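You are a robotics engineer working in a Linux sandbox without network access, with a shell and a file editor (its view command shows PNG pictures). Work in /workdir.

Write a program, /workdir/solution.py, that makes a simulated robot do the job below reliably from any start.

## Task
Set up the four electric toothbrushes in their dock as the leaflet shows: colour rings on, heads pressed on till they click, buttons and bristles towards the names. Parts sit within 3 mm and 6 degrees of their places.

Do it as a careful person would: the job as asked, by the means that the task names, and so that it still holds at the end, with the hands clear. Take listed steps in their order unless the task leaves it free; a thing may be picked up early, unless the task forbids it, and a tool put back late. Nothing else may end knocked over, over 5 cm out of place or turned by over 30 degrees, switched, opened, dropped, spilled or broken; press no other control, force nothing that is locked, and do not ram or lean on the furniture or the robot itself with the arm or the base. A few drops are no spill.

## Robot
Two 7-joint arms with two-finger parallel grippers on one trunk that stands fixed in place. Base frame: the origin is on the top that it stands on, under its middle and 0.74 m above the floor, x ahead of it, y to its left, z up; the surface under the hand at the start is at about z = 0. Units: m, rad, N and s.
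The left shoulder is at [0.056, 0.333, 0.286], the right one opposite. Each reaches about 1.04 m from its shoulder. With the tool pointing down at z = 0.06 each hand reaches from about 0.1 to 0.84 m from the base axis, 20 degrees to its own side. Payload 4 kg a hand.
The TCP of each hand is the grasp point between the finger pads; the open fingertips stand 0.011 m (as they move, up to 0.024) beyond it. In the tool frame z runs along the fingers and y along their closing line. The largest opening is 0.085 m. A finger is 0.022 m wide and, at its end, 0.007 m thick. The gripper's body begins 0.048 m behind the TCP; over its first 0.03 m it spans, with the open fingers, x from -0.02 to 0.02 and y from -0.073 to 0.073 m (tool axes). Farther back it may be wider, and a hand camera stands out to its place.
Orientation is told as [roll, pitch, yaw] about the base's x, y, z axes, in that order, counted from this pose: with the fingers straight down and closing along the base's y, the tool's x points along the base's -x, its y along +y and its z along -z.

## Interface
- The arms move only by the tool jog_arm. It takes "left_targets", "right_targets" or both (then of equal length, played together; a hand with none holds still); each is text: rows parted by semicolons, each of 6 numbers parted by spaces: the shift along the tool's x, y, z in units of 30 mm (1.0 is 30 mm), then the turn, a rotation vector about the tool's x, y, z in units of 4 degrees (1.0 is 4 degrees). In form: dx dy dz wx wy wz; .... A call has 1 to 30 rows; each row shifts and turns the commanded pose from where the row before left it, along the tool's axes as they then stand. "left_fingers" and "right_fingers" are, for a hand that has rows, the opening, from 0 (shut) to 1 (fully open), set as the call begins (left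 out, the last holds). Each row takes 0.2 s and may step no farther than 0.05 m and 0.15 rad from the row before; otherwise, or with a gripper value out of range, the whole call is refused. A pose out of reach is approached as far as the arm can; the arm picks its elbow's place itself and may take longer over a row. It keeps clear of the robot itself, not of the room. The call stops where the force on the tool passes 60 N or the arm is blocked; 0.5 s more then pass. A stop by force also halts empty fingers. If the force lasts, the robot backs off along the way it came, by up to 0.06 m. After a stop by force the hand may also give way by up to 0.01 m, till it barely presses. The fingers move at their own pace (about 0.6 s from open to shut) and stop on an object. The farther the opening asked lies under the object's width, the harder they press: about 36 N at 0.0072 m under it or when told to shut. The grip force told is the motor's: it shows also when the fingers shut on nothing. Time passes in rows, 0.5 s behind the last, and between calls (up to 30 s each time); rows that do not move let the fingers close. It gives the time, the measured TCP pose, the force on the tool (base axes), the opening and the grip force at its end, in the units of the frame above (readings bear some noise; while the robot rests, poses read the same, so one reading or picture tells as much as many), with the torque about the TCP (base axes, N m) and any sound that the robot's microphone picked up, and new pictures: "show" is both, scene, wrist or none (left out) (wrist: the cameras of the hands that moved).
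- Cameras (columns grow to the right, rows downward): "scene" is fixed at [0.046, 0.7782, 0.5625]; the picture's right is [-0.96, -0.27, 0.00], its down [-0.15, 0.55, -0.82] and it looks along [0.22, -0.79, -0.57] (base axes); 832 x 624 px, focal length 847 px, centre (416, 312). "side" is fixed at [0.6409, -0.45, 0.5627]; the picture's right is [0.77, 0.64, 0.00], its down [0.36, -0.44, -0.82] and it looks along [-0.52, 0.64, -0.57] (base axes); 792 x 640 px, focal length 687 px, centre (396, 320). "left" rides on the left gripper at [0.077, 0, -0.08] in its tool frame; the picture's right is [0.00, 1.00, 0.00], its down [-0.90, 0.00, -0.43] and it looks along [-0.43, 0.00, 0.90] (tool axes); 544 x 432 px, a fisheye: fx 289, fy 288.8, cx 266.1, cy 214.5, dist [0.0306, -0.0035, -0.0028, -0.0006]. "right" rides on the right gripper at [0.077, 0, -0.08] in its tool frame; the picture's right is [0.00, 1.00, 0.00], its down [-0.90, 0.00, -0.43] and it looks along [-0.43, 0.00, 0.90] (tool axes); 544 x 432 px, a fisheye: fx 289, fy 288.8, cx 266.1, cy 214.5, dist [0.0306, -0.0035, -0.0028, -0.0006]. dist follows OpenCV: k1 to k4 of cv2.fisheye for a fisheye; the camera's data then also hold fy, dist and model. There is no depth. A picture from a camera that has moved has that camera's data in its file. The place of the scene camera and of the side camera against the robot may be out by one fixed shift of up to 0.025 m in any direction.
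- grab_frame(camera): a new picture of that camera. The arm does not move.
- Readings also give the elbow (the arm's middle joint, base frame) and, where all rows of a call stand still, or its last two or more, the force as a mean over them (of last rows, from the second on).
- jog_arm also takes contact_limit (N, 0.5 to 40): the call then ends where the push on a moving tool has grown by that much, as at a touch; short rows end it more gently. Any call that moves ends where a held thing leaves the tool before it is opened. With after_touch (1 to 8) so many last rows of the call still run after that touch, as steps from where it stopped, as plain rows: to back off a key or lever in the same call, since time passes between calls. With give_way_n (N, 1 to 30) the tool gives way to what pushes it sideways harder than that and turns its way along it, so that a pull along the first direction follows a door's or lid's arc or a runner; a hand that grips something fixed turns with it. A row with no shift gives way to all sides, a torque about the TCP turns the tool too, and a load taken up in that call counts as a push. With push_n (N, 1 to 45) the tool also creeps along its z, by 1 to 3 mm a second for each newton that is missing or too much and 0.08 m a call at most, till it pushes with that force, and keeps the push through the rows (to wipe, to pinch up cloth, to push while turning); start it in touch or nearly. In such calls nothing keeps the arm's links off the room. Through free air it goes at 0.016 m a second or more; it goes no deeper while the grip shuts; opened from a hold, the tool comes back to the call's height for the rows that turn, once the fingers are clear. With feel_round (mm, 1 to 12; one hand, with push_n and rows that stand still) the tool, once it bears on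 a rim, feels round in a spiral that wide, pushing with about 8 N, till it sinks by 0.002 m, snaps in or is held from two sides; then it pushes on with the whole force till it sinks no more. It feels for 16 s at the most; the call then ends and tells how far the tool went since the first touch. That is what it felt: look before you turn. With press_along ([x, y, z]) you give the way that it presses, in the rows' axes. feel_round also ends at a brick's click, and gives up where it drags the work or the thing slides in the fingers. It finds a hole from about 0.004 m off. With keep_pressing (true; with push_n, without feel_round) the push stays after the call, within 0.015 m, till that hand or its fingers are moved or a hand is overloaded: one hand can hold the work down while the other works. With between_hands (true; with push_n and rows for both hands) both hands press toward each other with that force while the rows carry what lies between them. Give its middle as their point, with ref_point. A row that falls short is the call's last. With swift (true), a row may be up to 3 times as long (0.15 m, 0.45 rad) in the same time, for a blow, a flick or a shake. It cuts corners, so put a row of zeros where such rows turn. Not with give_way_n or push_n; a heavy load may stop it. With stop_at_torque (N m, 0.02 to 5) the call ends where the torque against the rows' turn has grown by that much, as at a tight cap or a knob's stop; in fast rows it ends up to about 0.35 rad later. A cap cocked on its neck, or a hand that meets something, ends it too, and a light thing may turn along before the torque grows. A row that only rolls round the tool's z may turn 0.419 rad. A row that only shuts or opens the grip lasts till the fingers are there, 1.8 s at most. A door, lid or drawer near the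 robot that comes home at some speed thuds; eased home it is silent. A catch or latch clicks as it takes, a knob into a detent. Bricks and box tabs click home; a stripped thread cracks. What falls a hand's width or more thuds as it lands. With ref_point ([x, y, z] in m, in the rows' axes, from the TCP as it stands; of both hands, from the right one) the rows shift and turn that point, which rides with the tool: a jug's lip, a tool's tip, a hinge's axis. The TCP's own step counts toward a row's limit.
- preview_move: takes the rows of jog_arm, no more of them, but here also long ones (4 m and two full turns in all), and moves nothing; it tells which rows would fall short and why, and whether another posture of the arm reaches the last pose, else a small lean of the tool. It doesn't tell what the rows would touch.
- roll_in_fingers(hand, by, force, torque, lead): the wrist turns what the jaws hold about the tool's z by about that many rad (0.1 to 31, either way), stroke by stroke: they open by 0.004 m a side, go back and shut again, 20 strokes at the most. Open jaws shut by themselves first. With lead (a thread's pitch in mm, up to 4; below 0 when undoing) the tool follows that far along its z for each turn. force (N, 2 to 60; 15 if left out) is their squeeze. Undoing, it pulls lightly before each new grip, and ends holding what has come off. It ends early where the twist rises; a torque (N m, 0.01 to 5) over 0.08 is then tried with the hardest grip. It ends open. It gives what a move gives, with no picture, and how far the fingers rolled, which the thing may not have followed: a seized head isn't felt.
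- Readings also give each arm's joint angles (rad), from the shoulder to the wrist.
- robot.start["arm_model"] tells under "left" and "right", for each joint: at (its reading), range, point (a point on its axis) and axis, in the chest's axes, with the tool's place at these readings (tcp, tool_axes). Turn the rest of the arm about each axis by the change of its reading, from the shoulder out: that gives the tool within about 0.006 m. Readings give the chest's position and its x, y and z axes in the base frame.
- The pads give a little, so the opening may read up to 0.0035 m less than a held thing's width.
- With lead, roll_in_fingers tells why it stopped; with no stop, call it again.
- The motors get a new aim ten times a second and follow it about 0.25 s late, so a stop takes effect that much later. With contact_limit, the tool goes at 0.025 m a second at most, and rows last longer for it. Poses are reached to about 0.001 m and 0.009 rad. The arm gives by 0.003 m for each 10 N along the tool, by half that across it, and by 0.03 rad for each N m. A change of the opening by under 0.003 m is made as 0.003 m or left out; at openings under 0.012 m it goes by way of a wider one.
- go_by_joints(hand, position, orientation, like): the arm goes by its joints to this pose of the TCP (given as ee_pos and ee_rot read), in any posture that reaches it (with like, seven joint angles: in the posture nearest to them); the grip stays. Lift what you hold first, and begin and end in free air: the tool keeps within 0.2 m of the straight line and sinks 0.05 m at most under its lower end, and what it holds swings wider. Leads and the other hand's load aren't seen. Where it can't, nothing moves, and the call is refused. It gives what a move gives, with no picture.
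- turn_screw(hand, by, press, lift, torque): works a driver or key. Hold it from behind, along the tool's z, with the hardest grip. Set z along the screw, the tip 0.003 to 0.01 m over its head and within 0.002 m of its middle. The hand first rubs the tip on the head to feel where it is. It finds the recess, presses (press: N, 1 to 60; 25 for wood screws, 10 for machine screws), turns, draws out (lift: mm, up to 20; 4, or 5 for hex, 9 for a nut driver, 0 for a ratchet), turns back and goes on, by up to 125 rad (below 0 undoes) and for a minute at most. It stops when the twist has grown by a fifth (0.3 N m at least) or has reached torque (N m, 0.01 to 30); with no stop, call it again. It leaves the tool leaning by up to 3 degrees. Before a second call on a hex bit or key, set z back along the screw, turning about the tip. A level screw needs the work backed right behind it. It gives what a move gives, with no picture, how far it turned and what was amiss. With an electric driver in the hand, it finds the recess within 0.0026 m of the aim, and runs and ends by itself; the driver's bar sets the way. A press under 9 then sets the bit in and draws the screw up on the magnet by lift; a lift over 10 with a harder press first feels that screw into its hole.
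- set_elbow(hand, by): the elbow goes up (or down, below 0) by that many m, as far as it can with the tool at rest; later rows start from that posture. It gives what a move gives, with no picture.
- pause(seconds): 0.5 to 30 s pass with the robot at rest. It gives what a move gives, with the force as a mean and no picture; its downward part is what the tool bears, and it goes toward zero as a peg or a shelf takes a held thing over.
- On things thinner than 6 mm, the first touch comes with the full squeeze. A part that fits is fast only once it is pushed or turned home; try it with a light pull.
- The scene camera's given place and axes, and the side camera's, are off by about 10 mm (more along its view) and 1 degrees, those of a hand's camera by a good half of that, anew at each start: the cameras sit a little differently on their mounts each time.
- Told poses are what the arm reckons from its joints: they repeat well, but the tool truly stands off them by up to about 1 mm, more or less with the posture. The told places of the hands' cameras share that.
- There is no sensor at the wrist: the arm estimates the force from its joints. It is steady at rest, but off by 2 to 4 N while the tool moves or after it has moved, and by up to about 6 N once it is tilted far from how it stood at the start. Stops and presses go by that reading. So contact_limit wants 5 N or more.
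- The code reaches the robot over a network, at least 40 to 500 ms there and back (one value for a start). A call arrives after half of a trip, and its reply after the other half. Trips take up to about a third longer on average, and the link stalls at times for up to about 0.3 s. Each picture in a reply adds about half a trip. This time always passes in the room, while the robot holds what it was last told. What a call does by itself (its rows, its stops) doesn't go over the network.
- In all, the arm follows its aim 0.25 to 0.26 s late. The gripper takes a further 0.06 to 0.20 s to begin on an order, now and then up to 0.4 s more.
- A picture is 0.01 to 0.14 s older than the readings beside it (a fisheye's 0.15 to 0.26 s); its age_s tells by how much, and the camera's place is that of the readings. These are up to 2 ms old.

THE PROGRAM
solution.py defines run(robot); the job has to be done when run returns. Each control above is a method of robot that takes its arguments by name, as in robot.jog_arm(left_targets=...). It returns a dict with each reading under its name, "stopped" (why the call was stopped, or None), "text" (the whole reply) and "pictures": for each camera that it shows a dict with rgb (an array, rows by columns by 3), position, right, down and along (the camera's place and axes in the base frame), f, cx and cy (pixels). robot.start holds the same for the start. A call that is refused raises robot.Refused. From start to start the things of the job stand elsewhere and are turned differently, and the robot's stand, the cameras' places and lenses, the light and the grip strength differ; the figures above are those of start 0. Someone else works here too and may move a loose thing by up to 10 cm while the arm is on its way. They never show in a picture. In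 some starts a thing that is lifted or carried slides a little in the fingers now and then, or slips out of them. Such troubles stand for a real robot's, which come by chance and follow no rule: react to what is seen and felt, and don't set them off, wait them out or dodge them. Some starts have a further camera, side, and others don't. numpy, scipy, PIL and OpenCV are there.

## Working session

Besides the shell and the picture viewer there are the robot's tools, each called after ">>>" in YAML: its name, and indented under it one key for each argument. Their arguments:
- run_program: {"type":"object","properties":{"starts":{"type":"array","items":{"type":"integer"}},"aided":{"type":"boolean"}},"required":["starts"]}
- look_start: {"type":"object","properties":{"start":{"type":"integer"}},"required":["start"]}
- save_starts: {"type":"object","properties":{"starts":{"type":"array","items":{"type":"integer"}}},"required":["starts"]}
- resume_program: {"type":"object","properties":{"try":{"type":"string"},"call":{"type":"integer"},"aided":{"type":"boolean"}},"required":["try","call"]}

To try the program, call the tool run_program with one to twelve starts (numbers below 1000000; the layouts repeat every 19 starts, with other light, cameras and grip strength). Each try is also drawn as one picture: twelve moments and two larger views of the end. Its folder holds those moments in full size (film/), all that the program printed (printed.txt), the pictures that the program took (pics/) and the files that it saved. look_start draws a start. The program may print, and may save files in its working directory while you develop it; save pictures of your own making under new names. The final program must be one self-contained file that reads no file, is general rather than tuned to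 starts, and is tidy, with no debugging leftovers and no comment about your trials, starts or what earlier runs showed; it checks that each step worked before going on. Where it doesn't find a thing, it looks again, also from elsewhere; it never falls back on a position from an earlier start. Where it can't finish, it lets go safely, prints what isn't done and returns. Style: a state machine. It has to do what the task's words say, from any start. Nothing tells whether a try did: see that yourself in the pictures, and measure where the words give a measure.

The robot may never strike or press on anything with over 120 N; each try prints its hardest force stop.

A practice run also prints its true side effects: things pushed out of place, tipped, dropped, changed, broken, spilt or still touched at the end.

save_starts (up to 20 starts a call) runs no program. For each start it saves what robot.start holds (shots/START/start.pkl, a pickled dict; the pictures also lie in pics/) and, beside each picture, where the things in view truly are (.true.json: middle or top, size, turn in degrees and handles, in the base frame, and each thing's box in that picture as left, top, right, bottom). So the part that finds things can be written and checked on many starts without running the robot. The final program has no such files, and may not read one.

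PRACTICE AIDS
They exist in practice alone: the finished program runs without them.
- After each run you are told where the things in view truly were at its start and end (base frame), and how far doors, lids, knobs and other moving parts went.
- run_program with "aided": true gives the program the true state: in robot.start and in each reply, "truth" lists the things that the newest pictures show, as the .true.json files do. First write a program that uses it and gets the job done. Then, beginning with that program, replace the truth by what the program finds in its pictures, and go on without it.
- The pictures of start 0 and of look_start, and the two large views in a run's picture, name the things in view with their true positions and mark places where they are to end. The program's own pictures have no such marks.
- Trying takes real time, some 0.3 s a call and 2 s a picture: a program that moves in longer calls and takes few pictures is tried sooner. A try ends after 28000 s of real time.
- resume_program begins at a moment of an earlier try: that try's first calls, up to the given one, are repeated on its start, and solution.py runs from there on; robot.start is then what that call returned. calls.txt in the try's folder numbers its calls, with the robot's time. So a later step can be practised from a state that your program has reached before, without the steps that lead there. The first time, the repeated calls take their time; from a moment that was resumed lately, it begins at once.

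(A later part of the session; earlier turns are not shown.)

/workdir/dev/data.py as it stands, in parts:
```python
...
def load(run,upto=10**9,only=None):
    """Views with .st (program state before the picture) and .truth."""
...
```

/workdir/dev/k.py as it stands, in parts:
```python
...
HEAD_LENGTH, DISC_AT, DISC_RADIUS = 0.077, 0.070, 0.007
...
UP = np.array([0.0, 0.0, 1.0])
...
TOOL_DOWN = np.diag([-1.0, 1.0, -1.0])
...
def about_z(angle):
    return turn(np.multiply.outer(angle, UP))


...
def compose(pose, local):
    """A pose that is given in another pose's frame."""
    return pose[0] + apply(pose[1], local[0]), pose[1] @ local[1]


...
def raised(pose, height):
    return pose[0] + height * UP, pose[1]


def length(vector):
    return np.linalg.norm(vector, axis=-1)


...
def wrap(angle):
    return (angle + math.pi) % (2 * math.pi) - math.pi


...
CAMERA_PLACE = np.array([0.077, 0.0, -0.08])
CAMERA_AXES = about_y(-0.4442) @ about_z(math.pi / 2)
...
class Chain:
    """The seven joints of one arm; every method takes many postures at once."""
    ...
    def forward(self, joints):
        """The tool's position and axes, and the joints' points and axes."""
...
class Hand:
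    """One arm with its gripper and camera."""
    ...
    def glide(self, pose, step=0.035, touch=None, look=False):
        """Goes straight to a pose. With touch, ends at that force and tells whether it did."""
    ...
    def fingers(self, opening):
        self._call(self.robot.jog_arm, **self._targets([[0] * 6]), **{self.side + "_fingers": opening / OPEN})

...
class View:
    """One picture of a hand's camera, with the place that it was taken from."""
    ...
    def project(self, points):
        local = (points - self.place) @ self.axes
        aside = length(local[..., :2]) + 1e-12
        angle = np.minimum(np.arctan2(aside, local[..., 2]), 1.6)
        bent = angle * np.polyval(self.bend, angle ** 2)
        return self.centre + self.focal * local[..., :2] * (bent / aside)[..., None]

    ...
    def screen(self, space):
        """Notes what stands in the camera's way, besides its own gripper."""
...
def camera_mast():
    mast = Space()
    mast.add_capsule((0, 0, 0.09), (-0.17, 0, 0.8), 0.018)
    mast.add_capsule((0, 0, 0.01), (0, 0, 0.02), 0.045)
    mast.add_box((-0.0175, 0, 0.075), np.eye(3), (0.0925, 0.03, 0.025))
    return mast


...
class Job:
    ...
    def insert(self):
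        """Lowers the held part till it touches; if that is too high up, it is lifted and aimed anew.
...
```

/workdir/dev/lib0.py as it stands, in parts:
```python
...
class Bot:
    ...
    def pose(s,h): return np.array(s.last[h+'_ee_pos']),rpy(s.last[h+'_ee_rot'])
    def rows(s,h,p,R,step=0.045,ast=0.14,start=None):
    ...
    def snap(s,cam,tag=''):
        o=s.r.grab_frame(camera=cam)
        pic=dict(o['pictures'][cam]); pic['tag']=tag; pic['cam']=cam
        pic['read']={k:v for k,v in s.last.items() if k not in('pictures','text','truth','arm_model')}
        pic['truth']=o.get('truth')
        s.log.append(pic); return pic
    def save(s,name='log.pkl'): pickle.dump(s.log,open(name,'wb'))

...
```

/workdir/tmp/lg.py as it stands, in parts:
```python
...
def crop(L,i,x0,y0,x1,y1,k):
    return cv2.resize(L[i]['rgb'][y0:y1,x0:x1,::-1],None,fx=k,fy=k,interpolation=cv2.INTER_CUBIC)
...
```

View /workdir/tmp/v1.png

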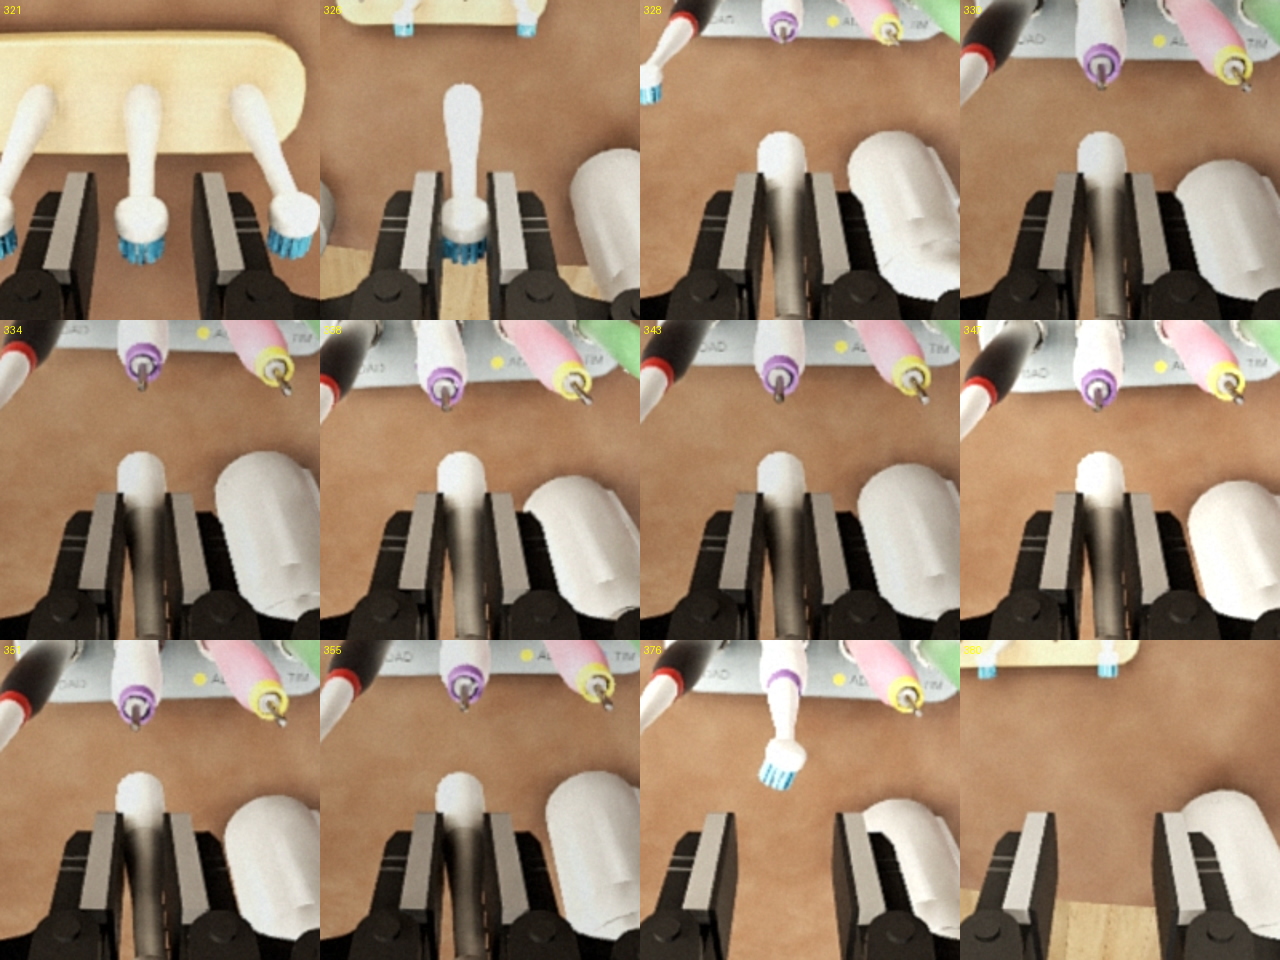

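View /workdir/tmp/v2.png

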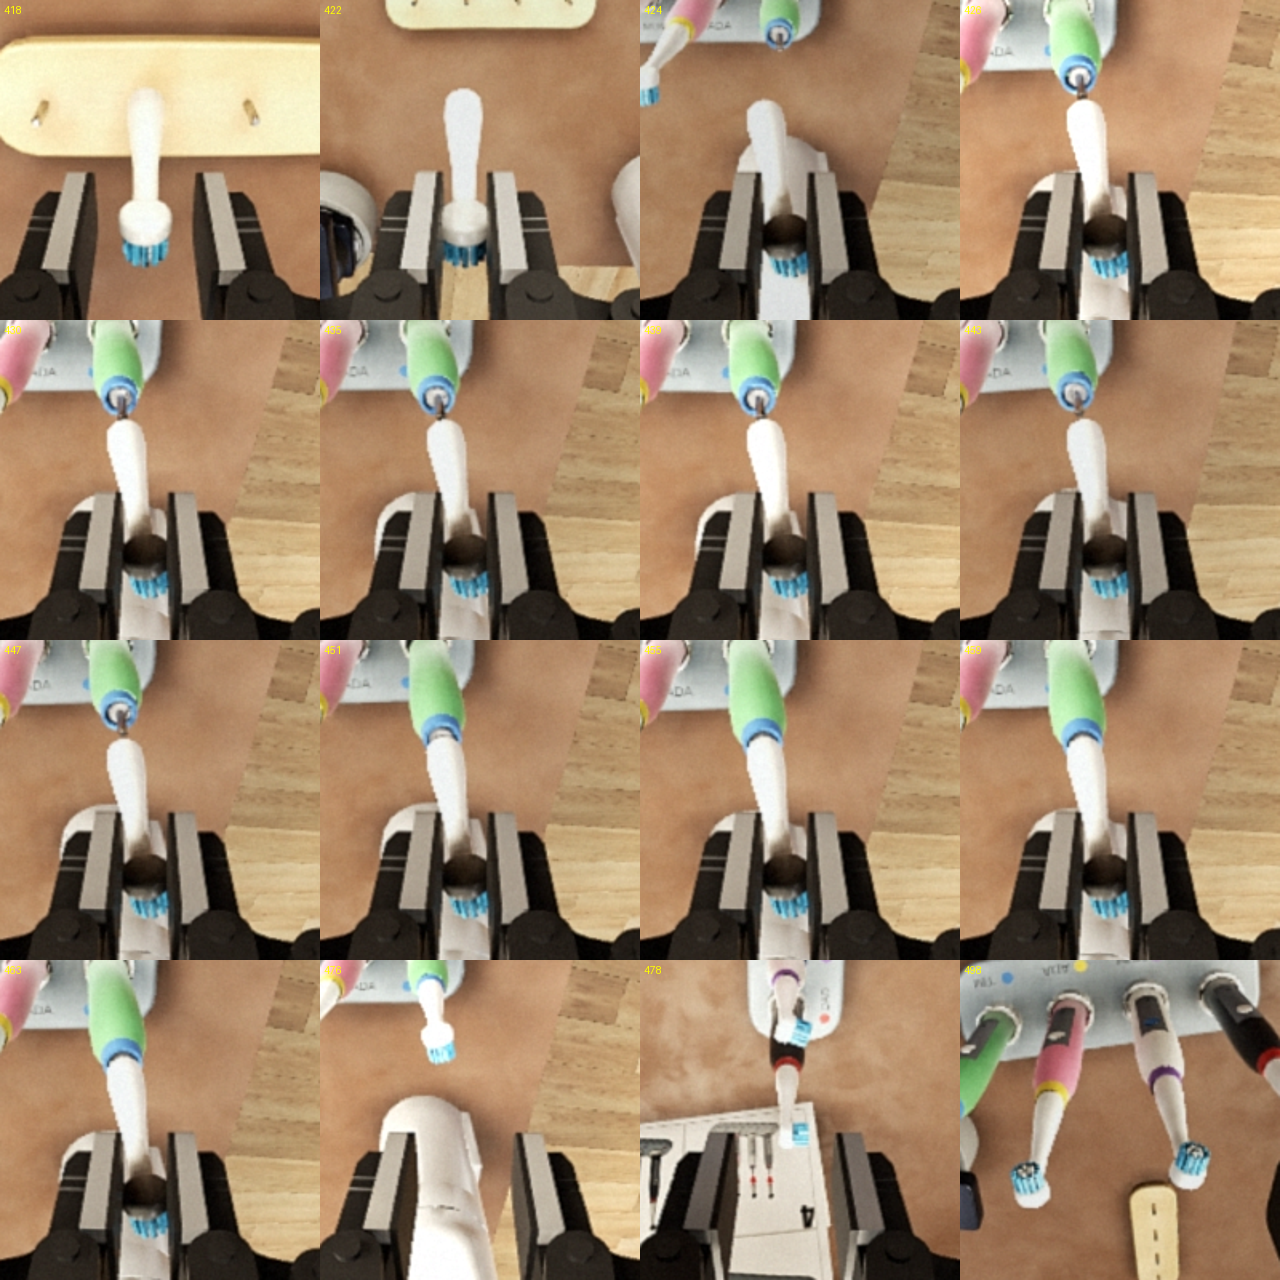

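```bash
cd /workdir/tmp; cat > n2.py <<'E'
import sys,pickle,json,time; sys.path.insert(0,'/workdir/dev')
import numpy as np, k
from k import *
np.set_printoptions(precision=3,suppress=True,linewidth=200)
R='/workdir/runs/039_start128/'
tap={};f=open(R+'tap.pkl','rb')
while True:
    try: n,name,kw,o=pickle.load(f); tap[n]=(kw,o)
    except EOFError: break
ch=Chain(tap[0][1],'right')
a=np.array(tap[854][1]['right_joint angles']); b=np.array(tap[855][1]['right_joint angles'])
print(a,b,tap[855][0]['like']); print(tap[855][1]['text'][:900])
tip,tool,_,_=ch.forward(np.linspace(a,b,11)); print(tip+0.085*tool[:,:,2])
for n in (326,328,422,424):
    j=json.load(open(f'/workdir/runs/040_start134/pics/{n}_left.json')); ax=np.array([j['right'],j['down'],j['along']]).T@CAMERA_AXES.T
    p=j['position']-ax@CAMERA_PLACE; print(n,p,'foot',p+0.085*ax[:,2],ax[:,0])
E
python n2.py
```

```text
[-0.328  0.407 -0.007  1.379  0.003  1.361  0.904] [ 0.065  0.103 -0.037  1.623 -0.005  1.426  0.485] [0.09932958345869426, 0.10197467907490404, 0.0039543974518167265, 1.6239766068462433, -0.008522710642984148, 1.4261362770713237, 0.4897073097092846]
t: 3567.4
left_ee_pos: [0.1989, 0.2855, 0.9788]
left_ee_rot: [0.073, 1.541, 2.916]
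left_force: [-1.5, -5.3, 0.2]
left_torque: [0.18, 0.21, 0.59]
left_width: 0.0848
left_grasp_force: 0.1
left_joint angles: [0.298, -0.398, -0.003, 0.396, 0.003, 1.604, -0.003]
left_elbow: [-0.094, 0.383, 0.674]
right_ee_pos: [0.4083, -0.2925, 0.3469]
right_ee_rot: [-0.012, -0.005, -2.557]
right_force: [2.9, -0.7, -0.8]
right_torque: [0.09, 0.34, -0.05]
right_width: 0.012
right_grasp_force: 42.8
right_joint angles: [0.065, 0.103, -0.037, 1.623, -0.005, 1.426, 0.485]
right_elbow: [0.103, -0.333, 0.704]
chest position: [-0.0, 0.0001, 0.2858]
chest axes: [[1.0, 0.0, 0.0], [0.0, 1.0, 0.0], [0.0, 0.0, 1.0]]
[[ 0.507 -0.479  0.211]
 [ 0.502 -0.456  0.217]
 [ 0.496 -0.434  0.224]
 [ 0.488 -0.413  0.23 ]
 [ 0.479 -0.393  0.235]
 [ 0.469 -0.373  0.241]
 [ 0.459 -0.355  0.246]
 [ 0.447 -0.337  0.25 ]
 [ 0.434 -0.321  0.254]
 [ 0.421 -0.305  0.258]
 [ 0.407 -0.291  0.261]]
326 [ 0.238 -0.16   0.294] foot [ 0.237 -0.16   0.209] [ 0.994  0.11  -0.005]
328 [0.212 0.146 0.346] foot [0.21  0.147 0.261] [ 0.168 -0.986 -0.011]
422 [ 0.234 -0.12   0.295] foot [ 0.234 -0.12   0.21 ] [0.995 0.095 0.006]
424 [0.091 0.127 0.346] foot [0.089 0.127 0.261] [ 0.161 -0.987  0.001]
```

```bash
cd /workdir/tmp; cat old.py; ls -d ../runs/*/snap.pkl | wc -l; cat > n3.py <<'E'
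import sys,pickle,glob; sys.path.insert(0,'/workdir/dev')
import numpy as np, k
from k import *
from collections import Counter
np.set_printoptions(precision=1,suppress=True,linewidth=200)
def rd(p):
    f=open(p,'rb')
    while True:
        try: yield pickle.load(f)
        except Exception: return
C=Counter()
for sp in sorted(glob.glob('/workdir/runs/*/snap.pkl')):
    R=sp[:-8]; tap={x[0]:x[3] for x in rd(R+'tap.pkl')}; last=None; rows=[]
    def flush():
        if len(rows)>1:
            d=np.array([r[2] for r in rows]); w=[r[1] for r in rows]; dev=length(d-d[0]).max(); ya=np.array([r[3] for r in rows]); tw=np.abs(ya-ya[0]).max()
            C[(round(w[0]*1e3,1),round((w[1]-w[0])*1e3,1))]+=1
            if dev>2.5 or tw>3 or np.ptp(w)>1e-4: print(R[-13:],rows[0][0],[round(x*1e3,1) for x in w[:6]],'shift',(d-d[0])[1],'max',round(dev,1),'twist',(ya-ya[0])[:6])
    for n,st in rd(sp):
        i=st['held']
        if i!=last: flush(); rows=[]
        last=i
        if i is None or i<8 or not isinstance(tap.get(n),dict) or not tap[n].get('pictures') or not tap[n].get('truth'): continue
        o=tap[n]; side=[s for s in o['pictures'] if s in('left','right')][0]
        p=np.array(o[side+'_ee_pos']); ax=Rotation.from_euler('xyz',o[side+'_ee_rot']).as_matrix()@TOOL_DOWN
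        c=[t for t in o['truth'] if 'fresh' in t['name'] and length(np.array(t['centre'])-p)<0.075]
        if not c or o[side+'_width']<0.004: continue
        t=min(c,key=lambda t:length(np.array(t['centre'])-p))
        if t['tilt']>30 and not rows: last=i; continue
        rows.append((n,o[side+'_width'],(t['centre']-p)@ax*1000,np.degrees(wrap(np.radians(t['yaw'])-np.arctan2(ax[1,1],ax[0,1])+(0 if not rows else -rows[0][4]))) if rows else 0,np.radians(t['yaw'])-np.arctan2(ax[1,1],ax[0,1])))
    flush()
print(C)
E
python n3.py
```

```text
import sys; sys.path[:0]=['/workdir/dev','/workdir/tmp']
from data import *; from k import *; from mont import mont; import lg
class FH:
    def __init__(s,side): s.side=side; s.mount=np.zeros(6); s.opening=0.085
def old(run):
    L=lg.load(run); H={s:FH(s) for s in('left','right')}; V=[]
    for l in L:
        if l['cam'] not in H: V.append(None); continue
        h=H[l['cam']]; h.opening=l['read'].get(l['cam']+'_width',0.085); v=View(l,h); v.tag=l['tag']; v.truth=l['truth']; V.append(v)
    return H,V
def tr(v,name,near=None):
    c=[t for t in v.truth if name in t['name']]
    return min(c,key=lambda t:np.linalg.norm(np.array(t['centre'][:2])-near[:2])) if near is not None else c[0]
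58
/020_start65/ 833 [12.7, 12.7, 12.3, 12.3] shift [-0.6  0.1 -0.4] max 2.0 twist [ 0.   0.2 80.8 85.6]
/020_start65/ 866 [11.6, 11.6, 11.6, 11.6, 11.6, 11.6] shift [ 0.5  0.8 -0.2] max 1.4 twist [0.  0.4 1.7 0.8 1.  1.1]
039_start128/ 854 [13.2, 12.0, 12.0, 12.0, 11.6, 11.6] shift [ -2.4  -1.2 -39.7] max 40.9 twist [ 0.  16.9 17.2 15.3 14.8 13.2]
039_start128/ 971 [12.4, 11.2] shift [1.7 0.7 2.7] max 3.2 twist [  0. -25.]
Counter({(13.2, 0.0): 60, (13.3, 0.0): 39, (13.1, 0.0): 26, (12.8, 0.0): 3, (14.1, 0.0): 2, (12.7, 0.0): 2, (12.9, 0.0): 2, (14.0, 0.0): 2, (10.4, 0.0): 1, (10.1, 0.0): 1, (11.6, 0.0): 1, (13.7, 0.0): 1, (10.3, 0.0): 1, (13.2, -1.2): 1, (12.4, -1.2): 1})
```

```bash
cd /workdir; cat > solution.py <<'E'
import sys
sys.path.insert(0,'/workdir/dev')
import numpy as np, k
from k import *
def run(robot):
    np.set_printoptions(precision=4,suppress=True,linewidth=200)
    s=robot.start
    print({a:s[a] for a in s if a.startswith('left_')})
    for a in s.get('truth',[]): print(a['name'],a['centre'],a['yaw'],a['tilt'])
    if 'arm_model' not in s: print('no model'); return
    h=Hand(robot,'left')
    def show(tag):
        r=robot.grab_frame(camera='scene'); print(tag,h.opening,h.force,[(a['name'][:6],a['centre'],a['yaw'],a['tilt']) for a in r['truth'] if ('fresh' in a['name'] or 'handle' in a['name']) and abs(a['centre'][0]-0.211)<0.02 and a['centre'][1]>0.1])
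    show('start')
    top=h.pose
    h.glide(raised(top,-0.095+0.0),step=0.01,touch=7)
    print(h.pose[0])
    t=[a for a in robot.grab_frame(camera='scene')['truth'] if 'fresh' in a['name'] and abs(a['centre'][0]-0.211)<0.02 and a['centre'][1]>0.1][0]
    tw=wrap(np.radians(t['yaw']+171)); print('twist',np.degrees(tw))
    p=np.array([h.pose[0][0],h.pose[0][1],0.2535])
    h.glide((p,about_z(tw)@top[1]),step=0.005,touch=7)
    h.fingers(0); show('gripped')
    for i in range(3):
        h.glide((p,about_z(tw+np.radians(7*(i+1)))@top[1]),step=0.005); show('turned')
    h.fingers(0.026); show('open')
E
sed -n 326,334p runs/040_start134/calls.txt
```

```text
326 729.5 s jog_arm
327 731.1 s jog_arm
328 732.7 s jog_arm
329 734.4 s jog_arm
330 735.6 s jog_arm
331 737.2 s jog_arm
332 738.3 s jog_arm
333 740.1 s jog_arm
334 746.6 s go_by_joints
```

>>> resume_program:
  try: "040_start134"
  call: 333
  aided: true

```text
start 134: the program ran to its end; ended at 755 s after 14 calls; force stops 0; side effects: none; picture: runs/041_start134/film.png
truly, at the start (base frame, m): toothbrush dock middle [0.18, 0.149, 0.017], turned -171.0 degrees; black toothbrush handle middle [0.122, 0.25, 0.085], turned -93.0 degrees; red brush ring middle [0.352, -0.232, 0.004], turned 35.0 degrees; white toothbrush handle middle [0.279, 0.266, 0.085], turned -104.0 degrees; purple brush ring middle [0.163, -0.034, 0.004], turned 107.0 degrees; pink toothbrush handle middle [0.206, 0.303, 0.085], turned -52.0 degrees; yellow brush ring middle [0.151, -0.298, 0.004], turned 59.0 degrees; green toothbrush handle middle [0.188, 0.407, 0.085], turned -72.0 degrees; blue brush ring middle [0.171, 0.004, 0.004], turned -53.0 degrees; fresh brush head middle [0.226, -0.08, 0.05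], turned -84.0 degrees; fresh brush head middle [0.231, -0.12, 0.05], turned -84.0 degrees; fresh brush head middle [0.235, -0.16, 0.05], turned -84.0 degrees; fresh brush head middle [0.239, -0.2, 0.05], turned -84.0 degrees; leaflet middle [0.534, 0.027, 0.133], turned -72.0 degrees; snake plant middle [0.645, -0.44, 0.25], turned -90.0 degrees; ninth socket switch middle [0.809, -0.305, 0.287], turned to -7.0 degrees (shut -7.0, open 7.0)
truly, at the end (base frame, m): toothbrush dock middle [0.18, 0.149, 0.017], turned -171.0 degrees; black toothbrush handle middle [0.269, 0.155, 0.105], turned -168.0 degrees; red brush ring middle [0.27, 0.155, 0.164], turned -62.0 degrees; white toothbrush handle middle [0.211, 0.146, 0.105], turned -149.0 degrees; purple brush ring middle [0.211, 0.146, 0.164], turned -179.0 degrees; pink toothbrush handle middle [0.15, 0.137, 0.105], turned -170.0 degrees; yellow brush ring middle [0.15, 0.136, 0.164], turned 20.0 degrees; green toothbrush handle middle [0.091, 0.128, 0.105], turned -174.0 degrees; blue brush ring middle [0.091, 0.129, 0.164], turned -1.0 degrees; fresh brush head middle [0.269, 0.157, 0.207], turned -172.0 degrees; fresh brush head middle [0.231, -0.12, 0.05], turned -84.0 degrees; fresh brush head middle [0.211, 0.147, 0.206], turned -166.0 degrees; fresh brush head middle [0.239, -0.2, 0.05], turned -84.0 degrees; leaflet middle [0.534, 0.027, 0.133], turned -72.0 degrees; brush head holder middle [0.235, -0.14, 0.014], turned -84.0 degrees
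truly, parts that move: ninth socket switch turns from -7 (shut) to 7 (open) degrees: -7 at the start, -7 to -7 on the way, -7 at the end; tenth socket switch turns from -7 (shut) to 7 (open) degrees: 7 at the start, 7 to 7 on the way, 7 at the end
{'left_ee_pos': [0.2101, 0.1497, 0.3027], 'left_ee_rot': [0.005, 0.012, 1.763], 'left_force': [0.3, -0.6, -1.1], 'left_mean force': [-0.03, -0.58, -0.7], 'left_torque': [-0.11, -0.01, -0.12], 'left_width': 0.026, 'left_grasp_force': 0.0, 'left_joint angles': [0.77, -0.164, -0.072, 2.019, -0.024, 1.278, 0.545], 'left_elbow': [0.014, 0.382, 0.7009]}
toothbrush dock [0.18, 0.149, 0.017] -171.0 0
black toothbrush handle [0.269, 0.155, 0.105] -168.0 0
red brush ring [0.27, 0.155, 0.164] -62.0 0
white toothbrush handle [0.211, 0.146, 0.105] -170.0 0
purple brush ring [0.21, 0.146, 0.164] 160.0 0
pink toothbrush handle [0.15, 0.137, 0.105] -170.0 0
yellow brush ring [0.15, 0.136, 0.164] 20.0 0
green toothbrush handle [0.091, 0.128, 0.105] -174.0 0
blue brush ring [0.091, 0.129, 0.164] -1.0 0
fresh brush head [0.269, 0.157, 0.207] -172.0 0
fresh brush head [0.231, -0.12, 0.05] -84.0 0
fresh brush head [0.211, 0.148, 0.206] 173.0 1
fresh brush head [0.239, -0.2, 0.05] -84.0 0
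leaflet [0.534, 0.027, 0.133] -72.0 0
brush head holder [0.235, -0.14, 0.014] -84.0 0
start 0.026 [-0.03 -0.58 -0.7 ] [('white ', [0.211, 0.146, 0.105], -170.0, 0), ('fresh ', [0.211, 0.148, 0.206], 173.0, 1)]
[0.2103 0.1499 0.2063]
twist -16.00000000000002
gripped 0.0132 [ 0.51  1.25 -1.26] [('white ', [0.21, 0.146, 0.105], -170.0, 0), ('fresh ', [0.21, 0.148, 0.207], 173.0, 1)]
turned 0.0132 [-0.4  0.3 -0.7] [('white ', [0.211, 0.146, 0.105], -163.0, 0), ('fresh ', [0.211, 0.148, 0.207], 179.0, 1)]
turned 0.0132 [-0.2  0.6 -0.2] [('white ', [0.211, 0.145, 0.105], -156.0, 0), ('fresh ', [0.211, 0.147, 0.207], -173.0, 0)]
turned 0.0132 [-0.3 -0.6 -1.5] [('white ', [0.211, 0.145, 0.105], -149.0, 0), ('fresh ', [0.211, 0.147, 0.207], -167.0, 0)]
open 0.0264 [-0.22 -0.74 -1.07] [('white ', [0.211, 0.146, 0.105], -149.0, 0), ('fresh ', [0.211, 0.147, 0.206], -166.0, 1)]
```

```bash
cd /workdir; cp dev/solution_040.py solution.py; cat src/*.py | diff - solution.py && echo same; grep -n "def insert" -A32 src/i_job.py; grep -n "def check_held" -A28 src/i_job.py; ls -d runs/04*
```

```text
same
400:    def insert(self):
401-        """Lowers the held part till it touches; if that is too high up, it is lifted and aimed anew.
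402-
403-        So is a head that gets right down unpressed: it is beside its shaft.
404-        """
405-        plan, part, hand = self.plan, self.part, self.hand
406-        pose = self.seat_pose(self.see())
407-        head = isinstance(part, Head) and not plan.aside
408-        if head and length(self.grip[0] - self.first_grip[0]) > 0.02:
409-            raise Trouble(f"the {part.name} is no longer held by its disc")
410-        if not hand.can_reach(pose):
411-            raise Trouble(f"the place for the {part.name} is out of reach")
412-        sags, _ = part.looseness(self.first_width - hand.opening)
413-        above, snug = part.entry + max(0.012, max(sags) + 0.004), 0.04 if plan.aside else part.snug
414-        for offset in AIMS:
415-            pose = self.seat_pose(self.see(raised(pose, above)))
416-            shifted = pose[0] + offset, pose[1]
417-            hand.glide(raised(shifted, above - 0.004), step=0.005)
418-            slid = length(self.grip[0] - self.first_grip[0])
419-            arrived = hand.glide(raised(shifted, -0.012 - slid), step=0.0025, touch=TOUCH)
420-            gap = hand.pose[0][2] - pose[0][2]
421-            beside = head and gap < 0.002
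422-            if arrived and gap < snug and not beside and self.holding():
423-                return State.PRESS if head else State.RELEASE
424-            hand.glide(raised(hand.aim, above - gap), step=0.01)
425-        raise Trouble(f"the {part.name} does not go in")
426-
427-    def press(self):
428-        """Pushes the head down its shaft until it clicks, or slides in the fingers."""
429-        hand, head = self.hand, self.part
430-        foot = compose(hand.pose, self.grip)[0][2]
431-        head.pressed = True
432-        head.home = hand.push_home(hand.pose[0][2] - foot + self.plan.goal[0][2] - 0.003, HARDEST_PUSH)
122:    def check_held(self, view):
123-        """Makes sure that the part is still in the fingers, and measures how far it has slid or swung in them."""
124-        part = self.part
125-        if not self.holding():
126-            raise Trouble(f"the {part.name} has left the fingers")
127-        position, axes = compose(view.tool, self.first_grip)
128-        pads = view.tool[0] + (FINGERTIP - part.bite) * view.tool[1][:, 2]
129-        ahead = unit(np.cross(view.tool[1][:, 1], axes[:, 2]))
130-        frame = np.stack([ahead, np.cross(axes[:, 2], ahead), axes[:, 2]], -1)
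131-        sags, play = part.looseness(self.first_width - self.hand.opening)
132-        spread = (0.001 if self.plan.lying else 0.0003, 0.001, 0.002, *(np.array(play) / 2 + 1e-4))
133-        sags = np.outer(sags, axes[:, 2])
134-        if self.plan.lying:
135-            sags = np.vstack([sags, 0.004 * axes @ self.plan.origin[1][2]])
136-        swings = [times * angle * axis for angle, axis in zip(play[:2], frame.T) if angle > 0.02
137-                  for times in (1, -1, 2, -2)]
138-        best = 0
139-        for sag in sags:
140-            for swing in [0 * UP] + swings:
141-                pose = pads + turn(swing) @ (position - sag - pads), turn(swing) @ axes
142-                fit = Fit(part.outline, pose, [view], spread, 3, None, frame, pads)
143-                score = fit.strength * (fit.support > 0.3) / (1 + 20 * length(sag - sags[0]) + 2 * length(swing))
144-                if score > best:
145-                    best, self.grip = score, compose(undo(view.tool), fit.pose)
146-        part.pose = compose(view.tool, self.grip)
147-
148-    # ---- states: finding things
149-
150-    def survey(self):
runs/040_start133
runs/040_start134
runs/040_start135
runs/040_start136
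runs/040_start137
runs/040_start138
runs/040_start139
runs/040_start140
runs/040_start141
runs/040_start142
runs/040_start143
runs/040_start144
runs/041_start134
```

```bash
cd /workdir; cat > solution.py <<'E'
def run(robot):
    s=robot.start
    print({a:s[a] for a in s if a in ('left_ee_pos','left_ee_rot','left_width','left_grasp_force')})
    r=robot.grab_frame(camera='left')
    print([(a['centre'],a['yaw'],a['tilt']) for a in r['truth'] if 'fresh' in a['name']])
E
```

```text
(no output)
```

>>> resume_program:
  try: "040_start134"
  call: 287
  aided: true

```text
start 134: the program ran to its end; ended at 645 s after 1 calls; force stops 0; side effects: tb head3 is still touched; picture: runs/042_start134/film.png
truly, at the start (base frame, m): toothbrush dock middle [0.18, 0.149, 0.017], turned -171.0 degrees; black toothbrush handle middle [0.122, 0.25, 0.085], turned -93.0 degrees; red brush ring middle [0.352, -0.232, 0.004], turned 35.0 degrees; white toothbrush handle middle [0.279, 0.266, 0.085], turned -104.0 degrees; purple brush ring middle [0.163, -0.034, 0.004], turned 107.0 degrees; pink toothbrush handle middle [0.206, 0.303, 0.085], turned -52.0 degrees; yellow brush ring middle [0.151, -0.298, 0.004], turned 59.0 degrees; green toothbrush handle middle [0.188, 0.407, 0.085], turned -72.0 degrees; blue brush ring middle [0.171, 0.004, 0.004], turned -53.0 degrees; fresh brush head middle [0.226, -0.08, 0.05], turned -84.0 degrees; fresh brush head middle [0.231, -0.12, 0.05], turned -84.0 degrees; fresh brush head middle [0.235, -0.16, 0.05], turned -84.0 degrees; fresh brush head middle [0.239, -0.2, 0.05], turned -84.0 degrees; leaflet middle [0.534, 0.027, 0.133], turned -72.0 degrees; snake plant middle [0.645, -0.44, 0.25],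 turned -90.0 degrees; ninth socket switch middle [0.809, -0.305, 0.287], turned to -7.0 degrees (shut -7.0, open 7.0)
truly, at the end (base frame, m): toothbrush dock middle [0.18, 0.149, 0.017], turned -171.0 degrees; black toothbrush handle middle [0.269, 0.155, 0.105], turned -168.0 degrees; red brush ring middle [0.27, 0.155, 0.164], turned -62.0 degrees; white toothbrush handle middle [0.211, 0.146, 0.105], turned -170.0 degrees; purple brush ring middle [0.211, 0.145, 0.164], turned 160.0 degrees; pink toothbrush handle middle [0.15, 0.137, 0.105], turned -170.0 degrees; yellow brush ring middle [0.15, 0.136, 0.164], turned 20.0 degrees; green toothbrush handle middle [0.091, 0.128, 0.105], turned -174.0 degrees; blue brush ring middle [0.091, 0.129, 0.164], turned -1.0 degrees; fresh brush head middle [0.27, 0.157, 0.207], turned -172.0 degrees; fresh brush head middle [0.231, -0.12, 0.05], turned -84.0 degrees; fresh brush head middle [0.212, 0.147, 0.339], turned 168.0 degrees; fresh brush head middle [0.239, -0.2, 0.05], turned -84.0 degrees; leaflet middle [0.534, 0.027, 0.133], turned -72.0 degrees; brush head holder middle [0.235, -0.14, 0.014], turned -84.0 degrees
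truly, parts that move: ninth socket switch turns from -7 (shut) to 7 (open) degrees: -7 at the start, -7 to -7 on the way, -7 at the end; tenth socket switch turns from -7 (shut) to 7 (open) degrees: 7 at the start, 7 to 7 on the way, 7 at the end
{'left_ee_pos': [0.2119, 0.147, 0.3461], 'left_ee_rot': [0.015, -0.011, 1.742], 'left_width': 0.0115, 'left_grasp_force': 41.4}
[([0.27, 0.157, 0.207], -172.0, 1), ([0.231, -0.12, 0.05], -84.0, 0), ([0.212, 0.147, 0.339], 168.0, 1), ([0.239, -0.2, 0.05], -84.0, 0)]
```

>>> resume_program:
  try: "040_start134"
  call: 379
  aided: true

```text
start 134: the program ran to its end; ended at 822 s after 1 calls; force stops 0; side effects: tb head2 is still touched; picture: runs/043_start134/film.png
truly, at the start (base frame, m): toothbrush dock middle [0.18, 0.149, 0.017], turned -171.0 degrees; black toothbrush handle middle [0.122, 0.25, 0.085], turned -93.0 degrees; red brush ring middle [0.352, -0.232, 0.004], turned 35.0 degrees; white toothbrush handle middle [0.279, 0.266, 0.085], turned -104.0 degrees; purple brush ring middle [0.163, -0.034, 0.004], turned 107.0 degrees; pink toothbrush handle middle [0.206, 0.303, 0.085], turned -52.0 degrees; yellow brush ring middle [0.151, -0.298, 0.004], turned 59.0 degrees; green toothbrush handle middle [0.188, 0.407, 0.085], turned -72.0 degrees; blue brush ring middle [0.171, 0.004, 0.004], turned -53.0 degrees; fresh brush head middle [0.226, -0.08, 0.05], turned -84.0 degrees; fresh brush head middle [0.231, -0.12, 0.05], turned -84.0 degrees; fresh brush head middle [0.235, -0.16, 0.05], turned -84.0 degrees; fresh brush head middle [0.239, -0.2, 0.05], turned -84.0 degrees; leaflet middle [0.534, 0.027, 0.133], turned -72.0 degrees; snake plant middle [0.645, -0.44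, 0.25], turned -90.0 degrees; ninth socket switch middle [0.809, -0.305, 0.287], turned to -7.0 degrees (shut -7.0, open 7.0)
truly, at the end (base frame, m): toothbrush dock middle [0.18, 0.149, 0.017], turned -171.0 degrees; black toothbrush handle middle [0.269, 0.155, 0.105], turned -168.0 degrees; red brush ring middle [0.27, 0.155, 0.164], turned -62.0 degrees; white toothbrush handle middle [0.211, 0.146, 0.105], turned -170.0 degrees; purple brush ring middle [0.21, 0.146, 0.164], turned 160.0 degrees; pink toothbrush handle middle [0.151, 0.136, 0.105], turned -170.0 degrees; yellow brush ring middle [0.151, 0.135, 0.164], turned 20.0 degrees; green toothbrush handle middle [0.091, 0.128, 0.105], turned -174.0 degrees; blue brush ring middle [0.091, 0.129, 0.164], turned -1.0 degrees; fresh brush head middle [0.269, 0.157, 0.207], turned -172.0 degrees; fresh brush head middle [0.09, 0.13, 0.299], turned -171.0 degrees; fresh brush head middle [0.211, 0.148, 0.206], turned 173.0 degrees; fresh brush head middle [0.151, 0.137, 0.211], turned -172.0 degrees
truly, parts that move: ninth socket switch turns from -7 (shut) to 7 (open) degrees: -7 at the start, -7 to -7 on the way, -7 at the end
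{'left_ee_pos': [0.0909, 0.127, 0.3468], 'left_ee_rot': [0.019, 0.0, 1.73], 'left_width': 0.0132, 'left_grasp_force': 41.7}
[([0.269, 0.157, 0.207], -172.0, 0), ([0.09, 0.13, 0.299], -171.0, 0), ([0.211, 0.148, 0.206], 173.0, 0), ([0.151, 0.137, 0.211], -172.0, 1)]
```

```bash
cd /workdir; cp dev/solution_040.py solution.py
```

```text
(no output)
```

```bash
cd /workdir/runs/040_start134; python - <<'E'
import numpy as np
from PIL import Image
for n in (326,328,330,385+4,391,393,422,424,426,430,447,463):
    im=np.array(Image.open(f'pics/{n}_left.png').convert('L')).astype(float)
    r=im[285:305].mean(0); g=np.gradient(r)
    def pk(a,b,s):
        i=a+np.argmax(s*g[a:b]); y=s*g[i-1:i+2]; return i+0.5*(y[0]-y[2])/(y[0]-2*y[1]+y[2])
    l=pk(215,235,1); rr=pk(290,310,-1)
    print(n,round(l,2),round(rr,2),round(rr-l,2))
E
python - <<'E'
from PIL import Image
R='/workdir/runs/040_start134/pics/'
W=Image.new('RGB',(1200,600))
for i,n in enumerate((422,424,426)):
    W.paste(Image.open(R+f'{n}_left.png').crop((212,190,312,340)).resize((400,600),Image.BICUBIC),(400*i,0))
W.save('/workdir/tmp/v1.png')
E
```

```text
326 225.1 298.08 72.98
328 224.49 298.65 74.16
330 224.35 298.6 74.25
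389 225.06 298.17 73.11
391 225.13 298.15 73.01
393 225.06 298.16 73.1
422 225.09 298.06 72.97
424 224.44 298.8 74.37
426 224.44 298.84 74.39
430 224.44 298.8 74.36
447 224.51 298.8 74.29
463 224.48 298.8 74.33
```

View /workdir/tmp/v1.png

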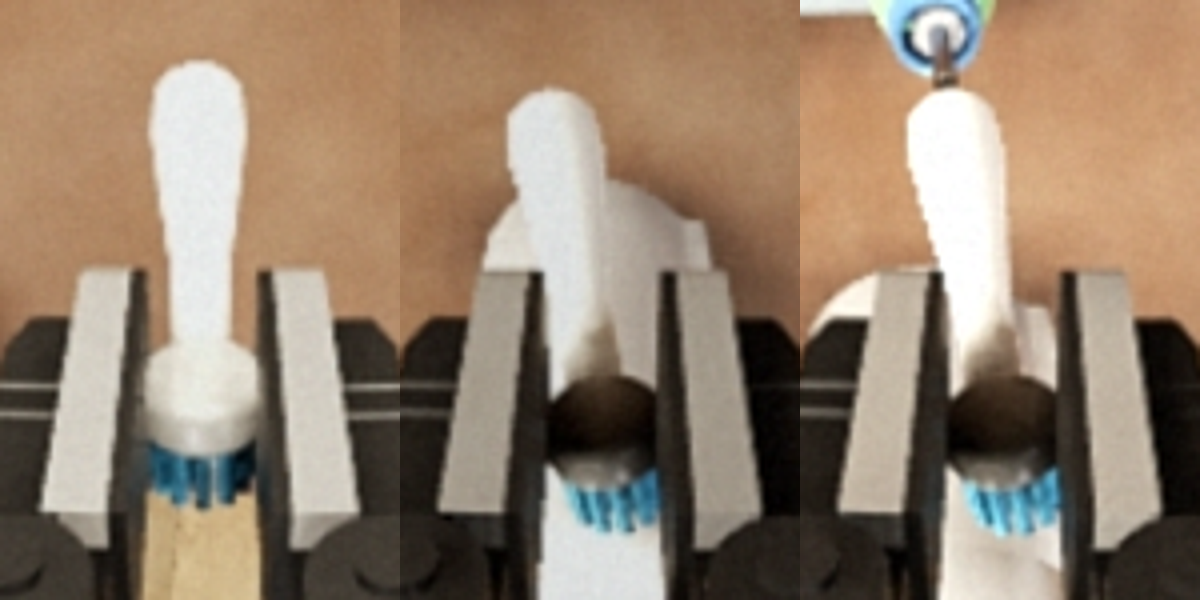

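```bash
cd /workdir/tmp; cat > n4.py <<'E'
import sys,pickle,glob; sys.path.insert(0,'/workdir/dev')
import numpy as np, k
from k import *
np.set_printoptions(precision=1,suppress=True,linewidth=200)
def rd(p):
    f=open(p,'rb')
    while True:
        try: yield pickle.load(f)
        except Exception: return
A=[]
for sp in sorted(glob.glob('/workdir/runs/*/snap.pkl')):
    last=None; rows=[]
    def flush():
        if len(rows)>1: A.append((sp[-22:-9],rows[0][0],[r[1] for r in rows]))
    for n,st in rd(sp):
        i=st['held']
        if i!=last: flush(); rows=[]
        last=i
        if i is None or i<8 or st.get('first_grip') is None or st['state']=='GRASP': continue
        if abs(st['first_grip'][1][2,2])<0.5 or st['first_grip'][0][2]<0.05: continue
        rows.append((n,(st['grip'][0]-st['first_grip'][0])*1000))
    flush()
m=np.array([max(length(np.array(a[2]))) for a in A]); print(len(A),np.percentile(m,[50,80,90,95,98,100]))
for a,x in zip(A,m):
    if x>2.5: print(a[0],a[1],*a[2][:4])
E
python n4.py
```

```text
122 [ 1.4  4.1  5.1  5.8  7.4 10. ]
s/014_start42 407 [-1.4 -0.4  4.6] [ 0.3 -0.6  0. ] [ 0.  -0.5  0.2]
s/014_start47 489 [-1.5  0.5  4.6] [ 0.2  0.4 -0.6]
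s/015_start44 464 [-3.4 -1.1  4.1] [-1.8 -1.1 -0.1]
s/015_start44 525 [-0.  -0.3  2.6] [ 0.8 -0.3  0.2]
s/015_start44 556 [-3.5  1.1  3.9] [-3.4  1.1  3.1] [1.1 0.9 0.2]
s/015_start46 321 [-0.9 -0.1  4.5] [0.9 0.2 0. ]
s/015_start49 281 [-0.6 -0.3  2.5] [-0.5 -0.3  2.2]
s/015_start49 312 [-2.3  0.3  5.3] [-0.2  0.2  0.2] [-0.2  0.2 -0.1] [-0.1  0.2 -0.1]
s/015_start50 309 [ 0.8  0.1 -0.3] [ 0.5  3.2 -0.5]
s/015_start50 380 [ 0.6  0.5 -0. ] [ 0.4 -3.5  0.2]
s/016_start51 349 [ 1.5  3.6 -1.2] [ 0.6  4.  -0.2]
s/016_start51 383 [ 0.8 -0.4  1.2] [ 2.1 -0.3  5.3] [ 2.1 -0.3  3.2] [-0.7 -0.6  5.4]
s/016_start51 537 [0.6 0.1 0.3] [ 0.4 -4.   0.7]
s/016_start53 382 [-3.1  0.1  8.2] [ 0.6  0.2 -0.6]
s/016_start54 452 [-0.3  0.5  1.1] [ 0.8  4.8 -1.5]
s/016_start61 294 [ 0.6 -0.6 -0.9] [-0.7 -0.6  3.3]
s/016_start63 252 [-0.7  0.   4.1] [ 0.6 -0.   0.3]
s/016_start63 285 [-1.4  0.4  3.2] [-0.2  0.3  0.2]
s/016_start63 318 [-0.5 -0.7  2.3] [-0.5 -0.7  2.5]
s/020_start65 444 [ 0.9 -3.4 -0.9] [-6.8  2.4 -3.8]
s/024_start71 307 [-1.1  0.1  4. ] [0.2 0.1 1.6]
s/024_start72 252 [-1.7 -0.2  3.8] [-0.1 -0.2 -0. ]
s/024_start72 283 [-0.1 -0.1  0.1] [-2.4 -0.1  5.5]
s/024_start72 316 [-1.2  0.   3. ] [ 0.5 -0.  -0.8]
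s/024_start73 428 [-2.1  0.3  5.7] [-0.   0.1  1.5]
s/024_start73 459 [-1.4  0.7  3. ] [ 0.3  0.7 -0.3]
s/028_start77 428 [-1.2  0.1  4.2] [ 0.7  0.1 -0.2]
s/028_start79 522 [ 0.1 -0.  -0.2] [-1.9  0.   4.6]
s/028_start80 578 [-0.8 -0.   3.4] [ 0.5 -0.1  0. ]
s/028_start80 610 [-0.3 -0.3  0.7] [-0.5 -4.   0.4]
/029_start100 261 [-0.4 -0.1  0.3] [-1.8  0.1  4.6]
s/032_start82 219 [-0.4 -0.1  1.7] [ 0.1 -4.  -0.2]
s/032_start82 280 [-1.1  0.   3. ] [-0.5  0.2  1.5]
s/032_start86 238 [ 0.5 -2.7  0.7] [ 1.2 -2.6 -0.3]
s/032_start86 298 [-0.3  0.1  1.5] [ 0.6 -4.  -1.3]
/035_start127 127 [ 0.6  0.4 -0.5] [-1.8  0.3  5.9]
/035_start127 159 [-1.3 -0.3  4.8] [ 0.3 -0.3  1.1]
/035_start127 192 [ 0.1 -5.5  0. ] [ 0.1 -5.6 -0.1]
/039_start128 793 [-0.1 -4.6 -0.5] [-0.4 -4.7  0.3]
/039_start128 856 [ 0.1  0.1 -0.4] [-2.8 -1.4  3.3] [ 0.  -0.7  9. ] [ 4.2 -1.3  1.5]
/039_start128 999 [-1.2 -0.1  5. ] [-0.7  0.   3.5]
```

```bash
cd /workdir/tmp; cat > n5.py <<'E'
import sys,pickle,glob,json; sys.path.insert(0,'/workdir/dev')
import numpy as np, k
from k import *
from PIL import Image
def rd(p):
    f=open(p,'rb')
    while True:
        try: yield pickle.load(f)
        except Exception: return
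out=[]
for sp in sorted(glob.glob('/workdir/runs/*/snap.pkl')):
    R=sp[:-8]; tap={x[0]:x[3] for x in rd(R+'tap.pkl')}
    J=[(f,json.load(open(f))) for f in glob.glob(R+'pics/*_left.json')+glob.glob(R+'pics/*_right.json')]
    if not J: continue
    P=np.array([j['position']+j['along'] for f,j in J]); used=set(); last=None; cid=0
    num=np.array([int(f.split('/')[-1].split('_')[0]) for f,j in J])
    for n,st in rd(sp):
        i=st['held']
        if i!=last: cid+=1
        last=i
        if i is None or i<8 or st.get('first_grip') is None or not isinstance(tap.get(n),dict) or not tap[n].get('pictures'): continue
        if abs(st['first_grip'][1][2,2])<0.5 or st['first_grip'][0][2]<0.05: continue
        o=tap[n]; side=[s for s in o['pictures'] if s in('left','right')][0]; pic=o['pictures'][side]
        d=length(P-np.array(list(pic['position'])+list(pic['along']))); c=[a for a in np.flatnonzero(d<3e-4) if a not in used]
        if not c: continue
        a=min(c,key=lambda a:(round(d[a],5),num[a])); used.add(a)
        out.append(dict(run=R[14:-1],n=n,cid=cid,side=side,pic=dict(pic),file=J[a][0][:-4]+'png',width=o[side+'_width'],mount=st['mount'][side],first=st['first_grip'],truth=o.get('truth'),state=st['state']))
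pickle.dump(out,open('held.pkl','wb')); print(len(out))
E
python n5.py; cat > n6.py <<'E'
import sys,pickle,json; sys.path.insert(0,'/workdir/dev')
import numpy as np, k
from k import *
from PIL import Image
class FH:
    def __init__(s,r): s.side=r['side']; s.mount=r['mount']; s.opening=r['width']; s.table_tint=np.array([0.31,-0.29,4.6])
def view(r,h=None):
    h=h or FH(r); h.opening=r['width']
    v=View(dict(r['pic'],rgb=np.array(Image.open(r['file']).convert('RGB'))),h); v.screen(camera_mast()); return v
D=pickle.load(open('held.pkl','rb'))
def extra():
    R='/workdir/runs/040_start134/pics/'; o=[]
    for cid,ns in enumerate(((326,328,330,334),(389,391,393),(422,424,426,430,447))):
        for n in ns:
            j=json.load(open(R+f'{n}_left.json'))
            o.append(dict(run='134',n=n,cid=cid,side='left',pic=j,file=R+f'{n}_left.png',width=0.0132,mount=(np.zeros(3),np.eye(3)),first=(np.array([0,0,0.085]),None),truth=None))
    return o
if __name__=='__main__':
    from itertools import groupby
    ims=[]
    for key,g in groupby(D,key=lambda r:(r['run'],r['cid'])):
        g=list(g)[:3]
        if len(g)<3: continue
        row=[]
        for r in g:
            v=view(r); c=v.project(compose(compose(v.tool,r['first']),(DISC_AT*UP,np.eye(3)))[0]).astype(int)
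            row.append(v.rgb[c[1]-30:c[1]+35,c[0]-25:c[0]+25])
        ims.append(np.hstack(row+[np.zeros((65,6,3),np.uint8)]))
    print(len(ims)); ims+= [0*ims[0]]*(-len(ims)%9)
    Image.fromarray(np.vstack([np.hstack(ims[i:i+9]) for i in range(0,len(ims),9)])).save('v1.png')
E
python n6.py
```

```text
163
43
```

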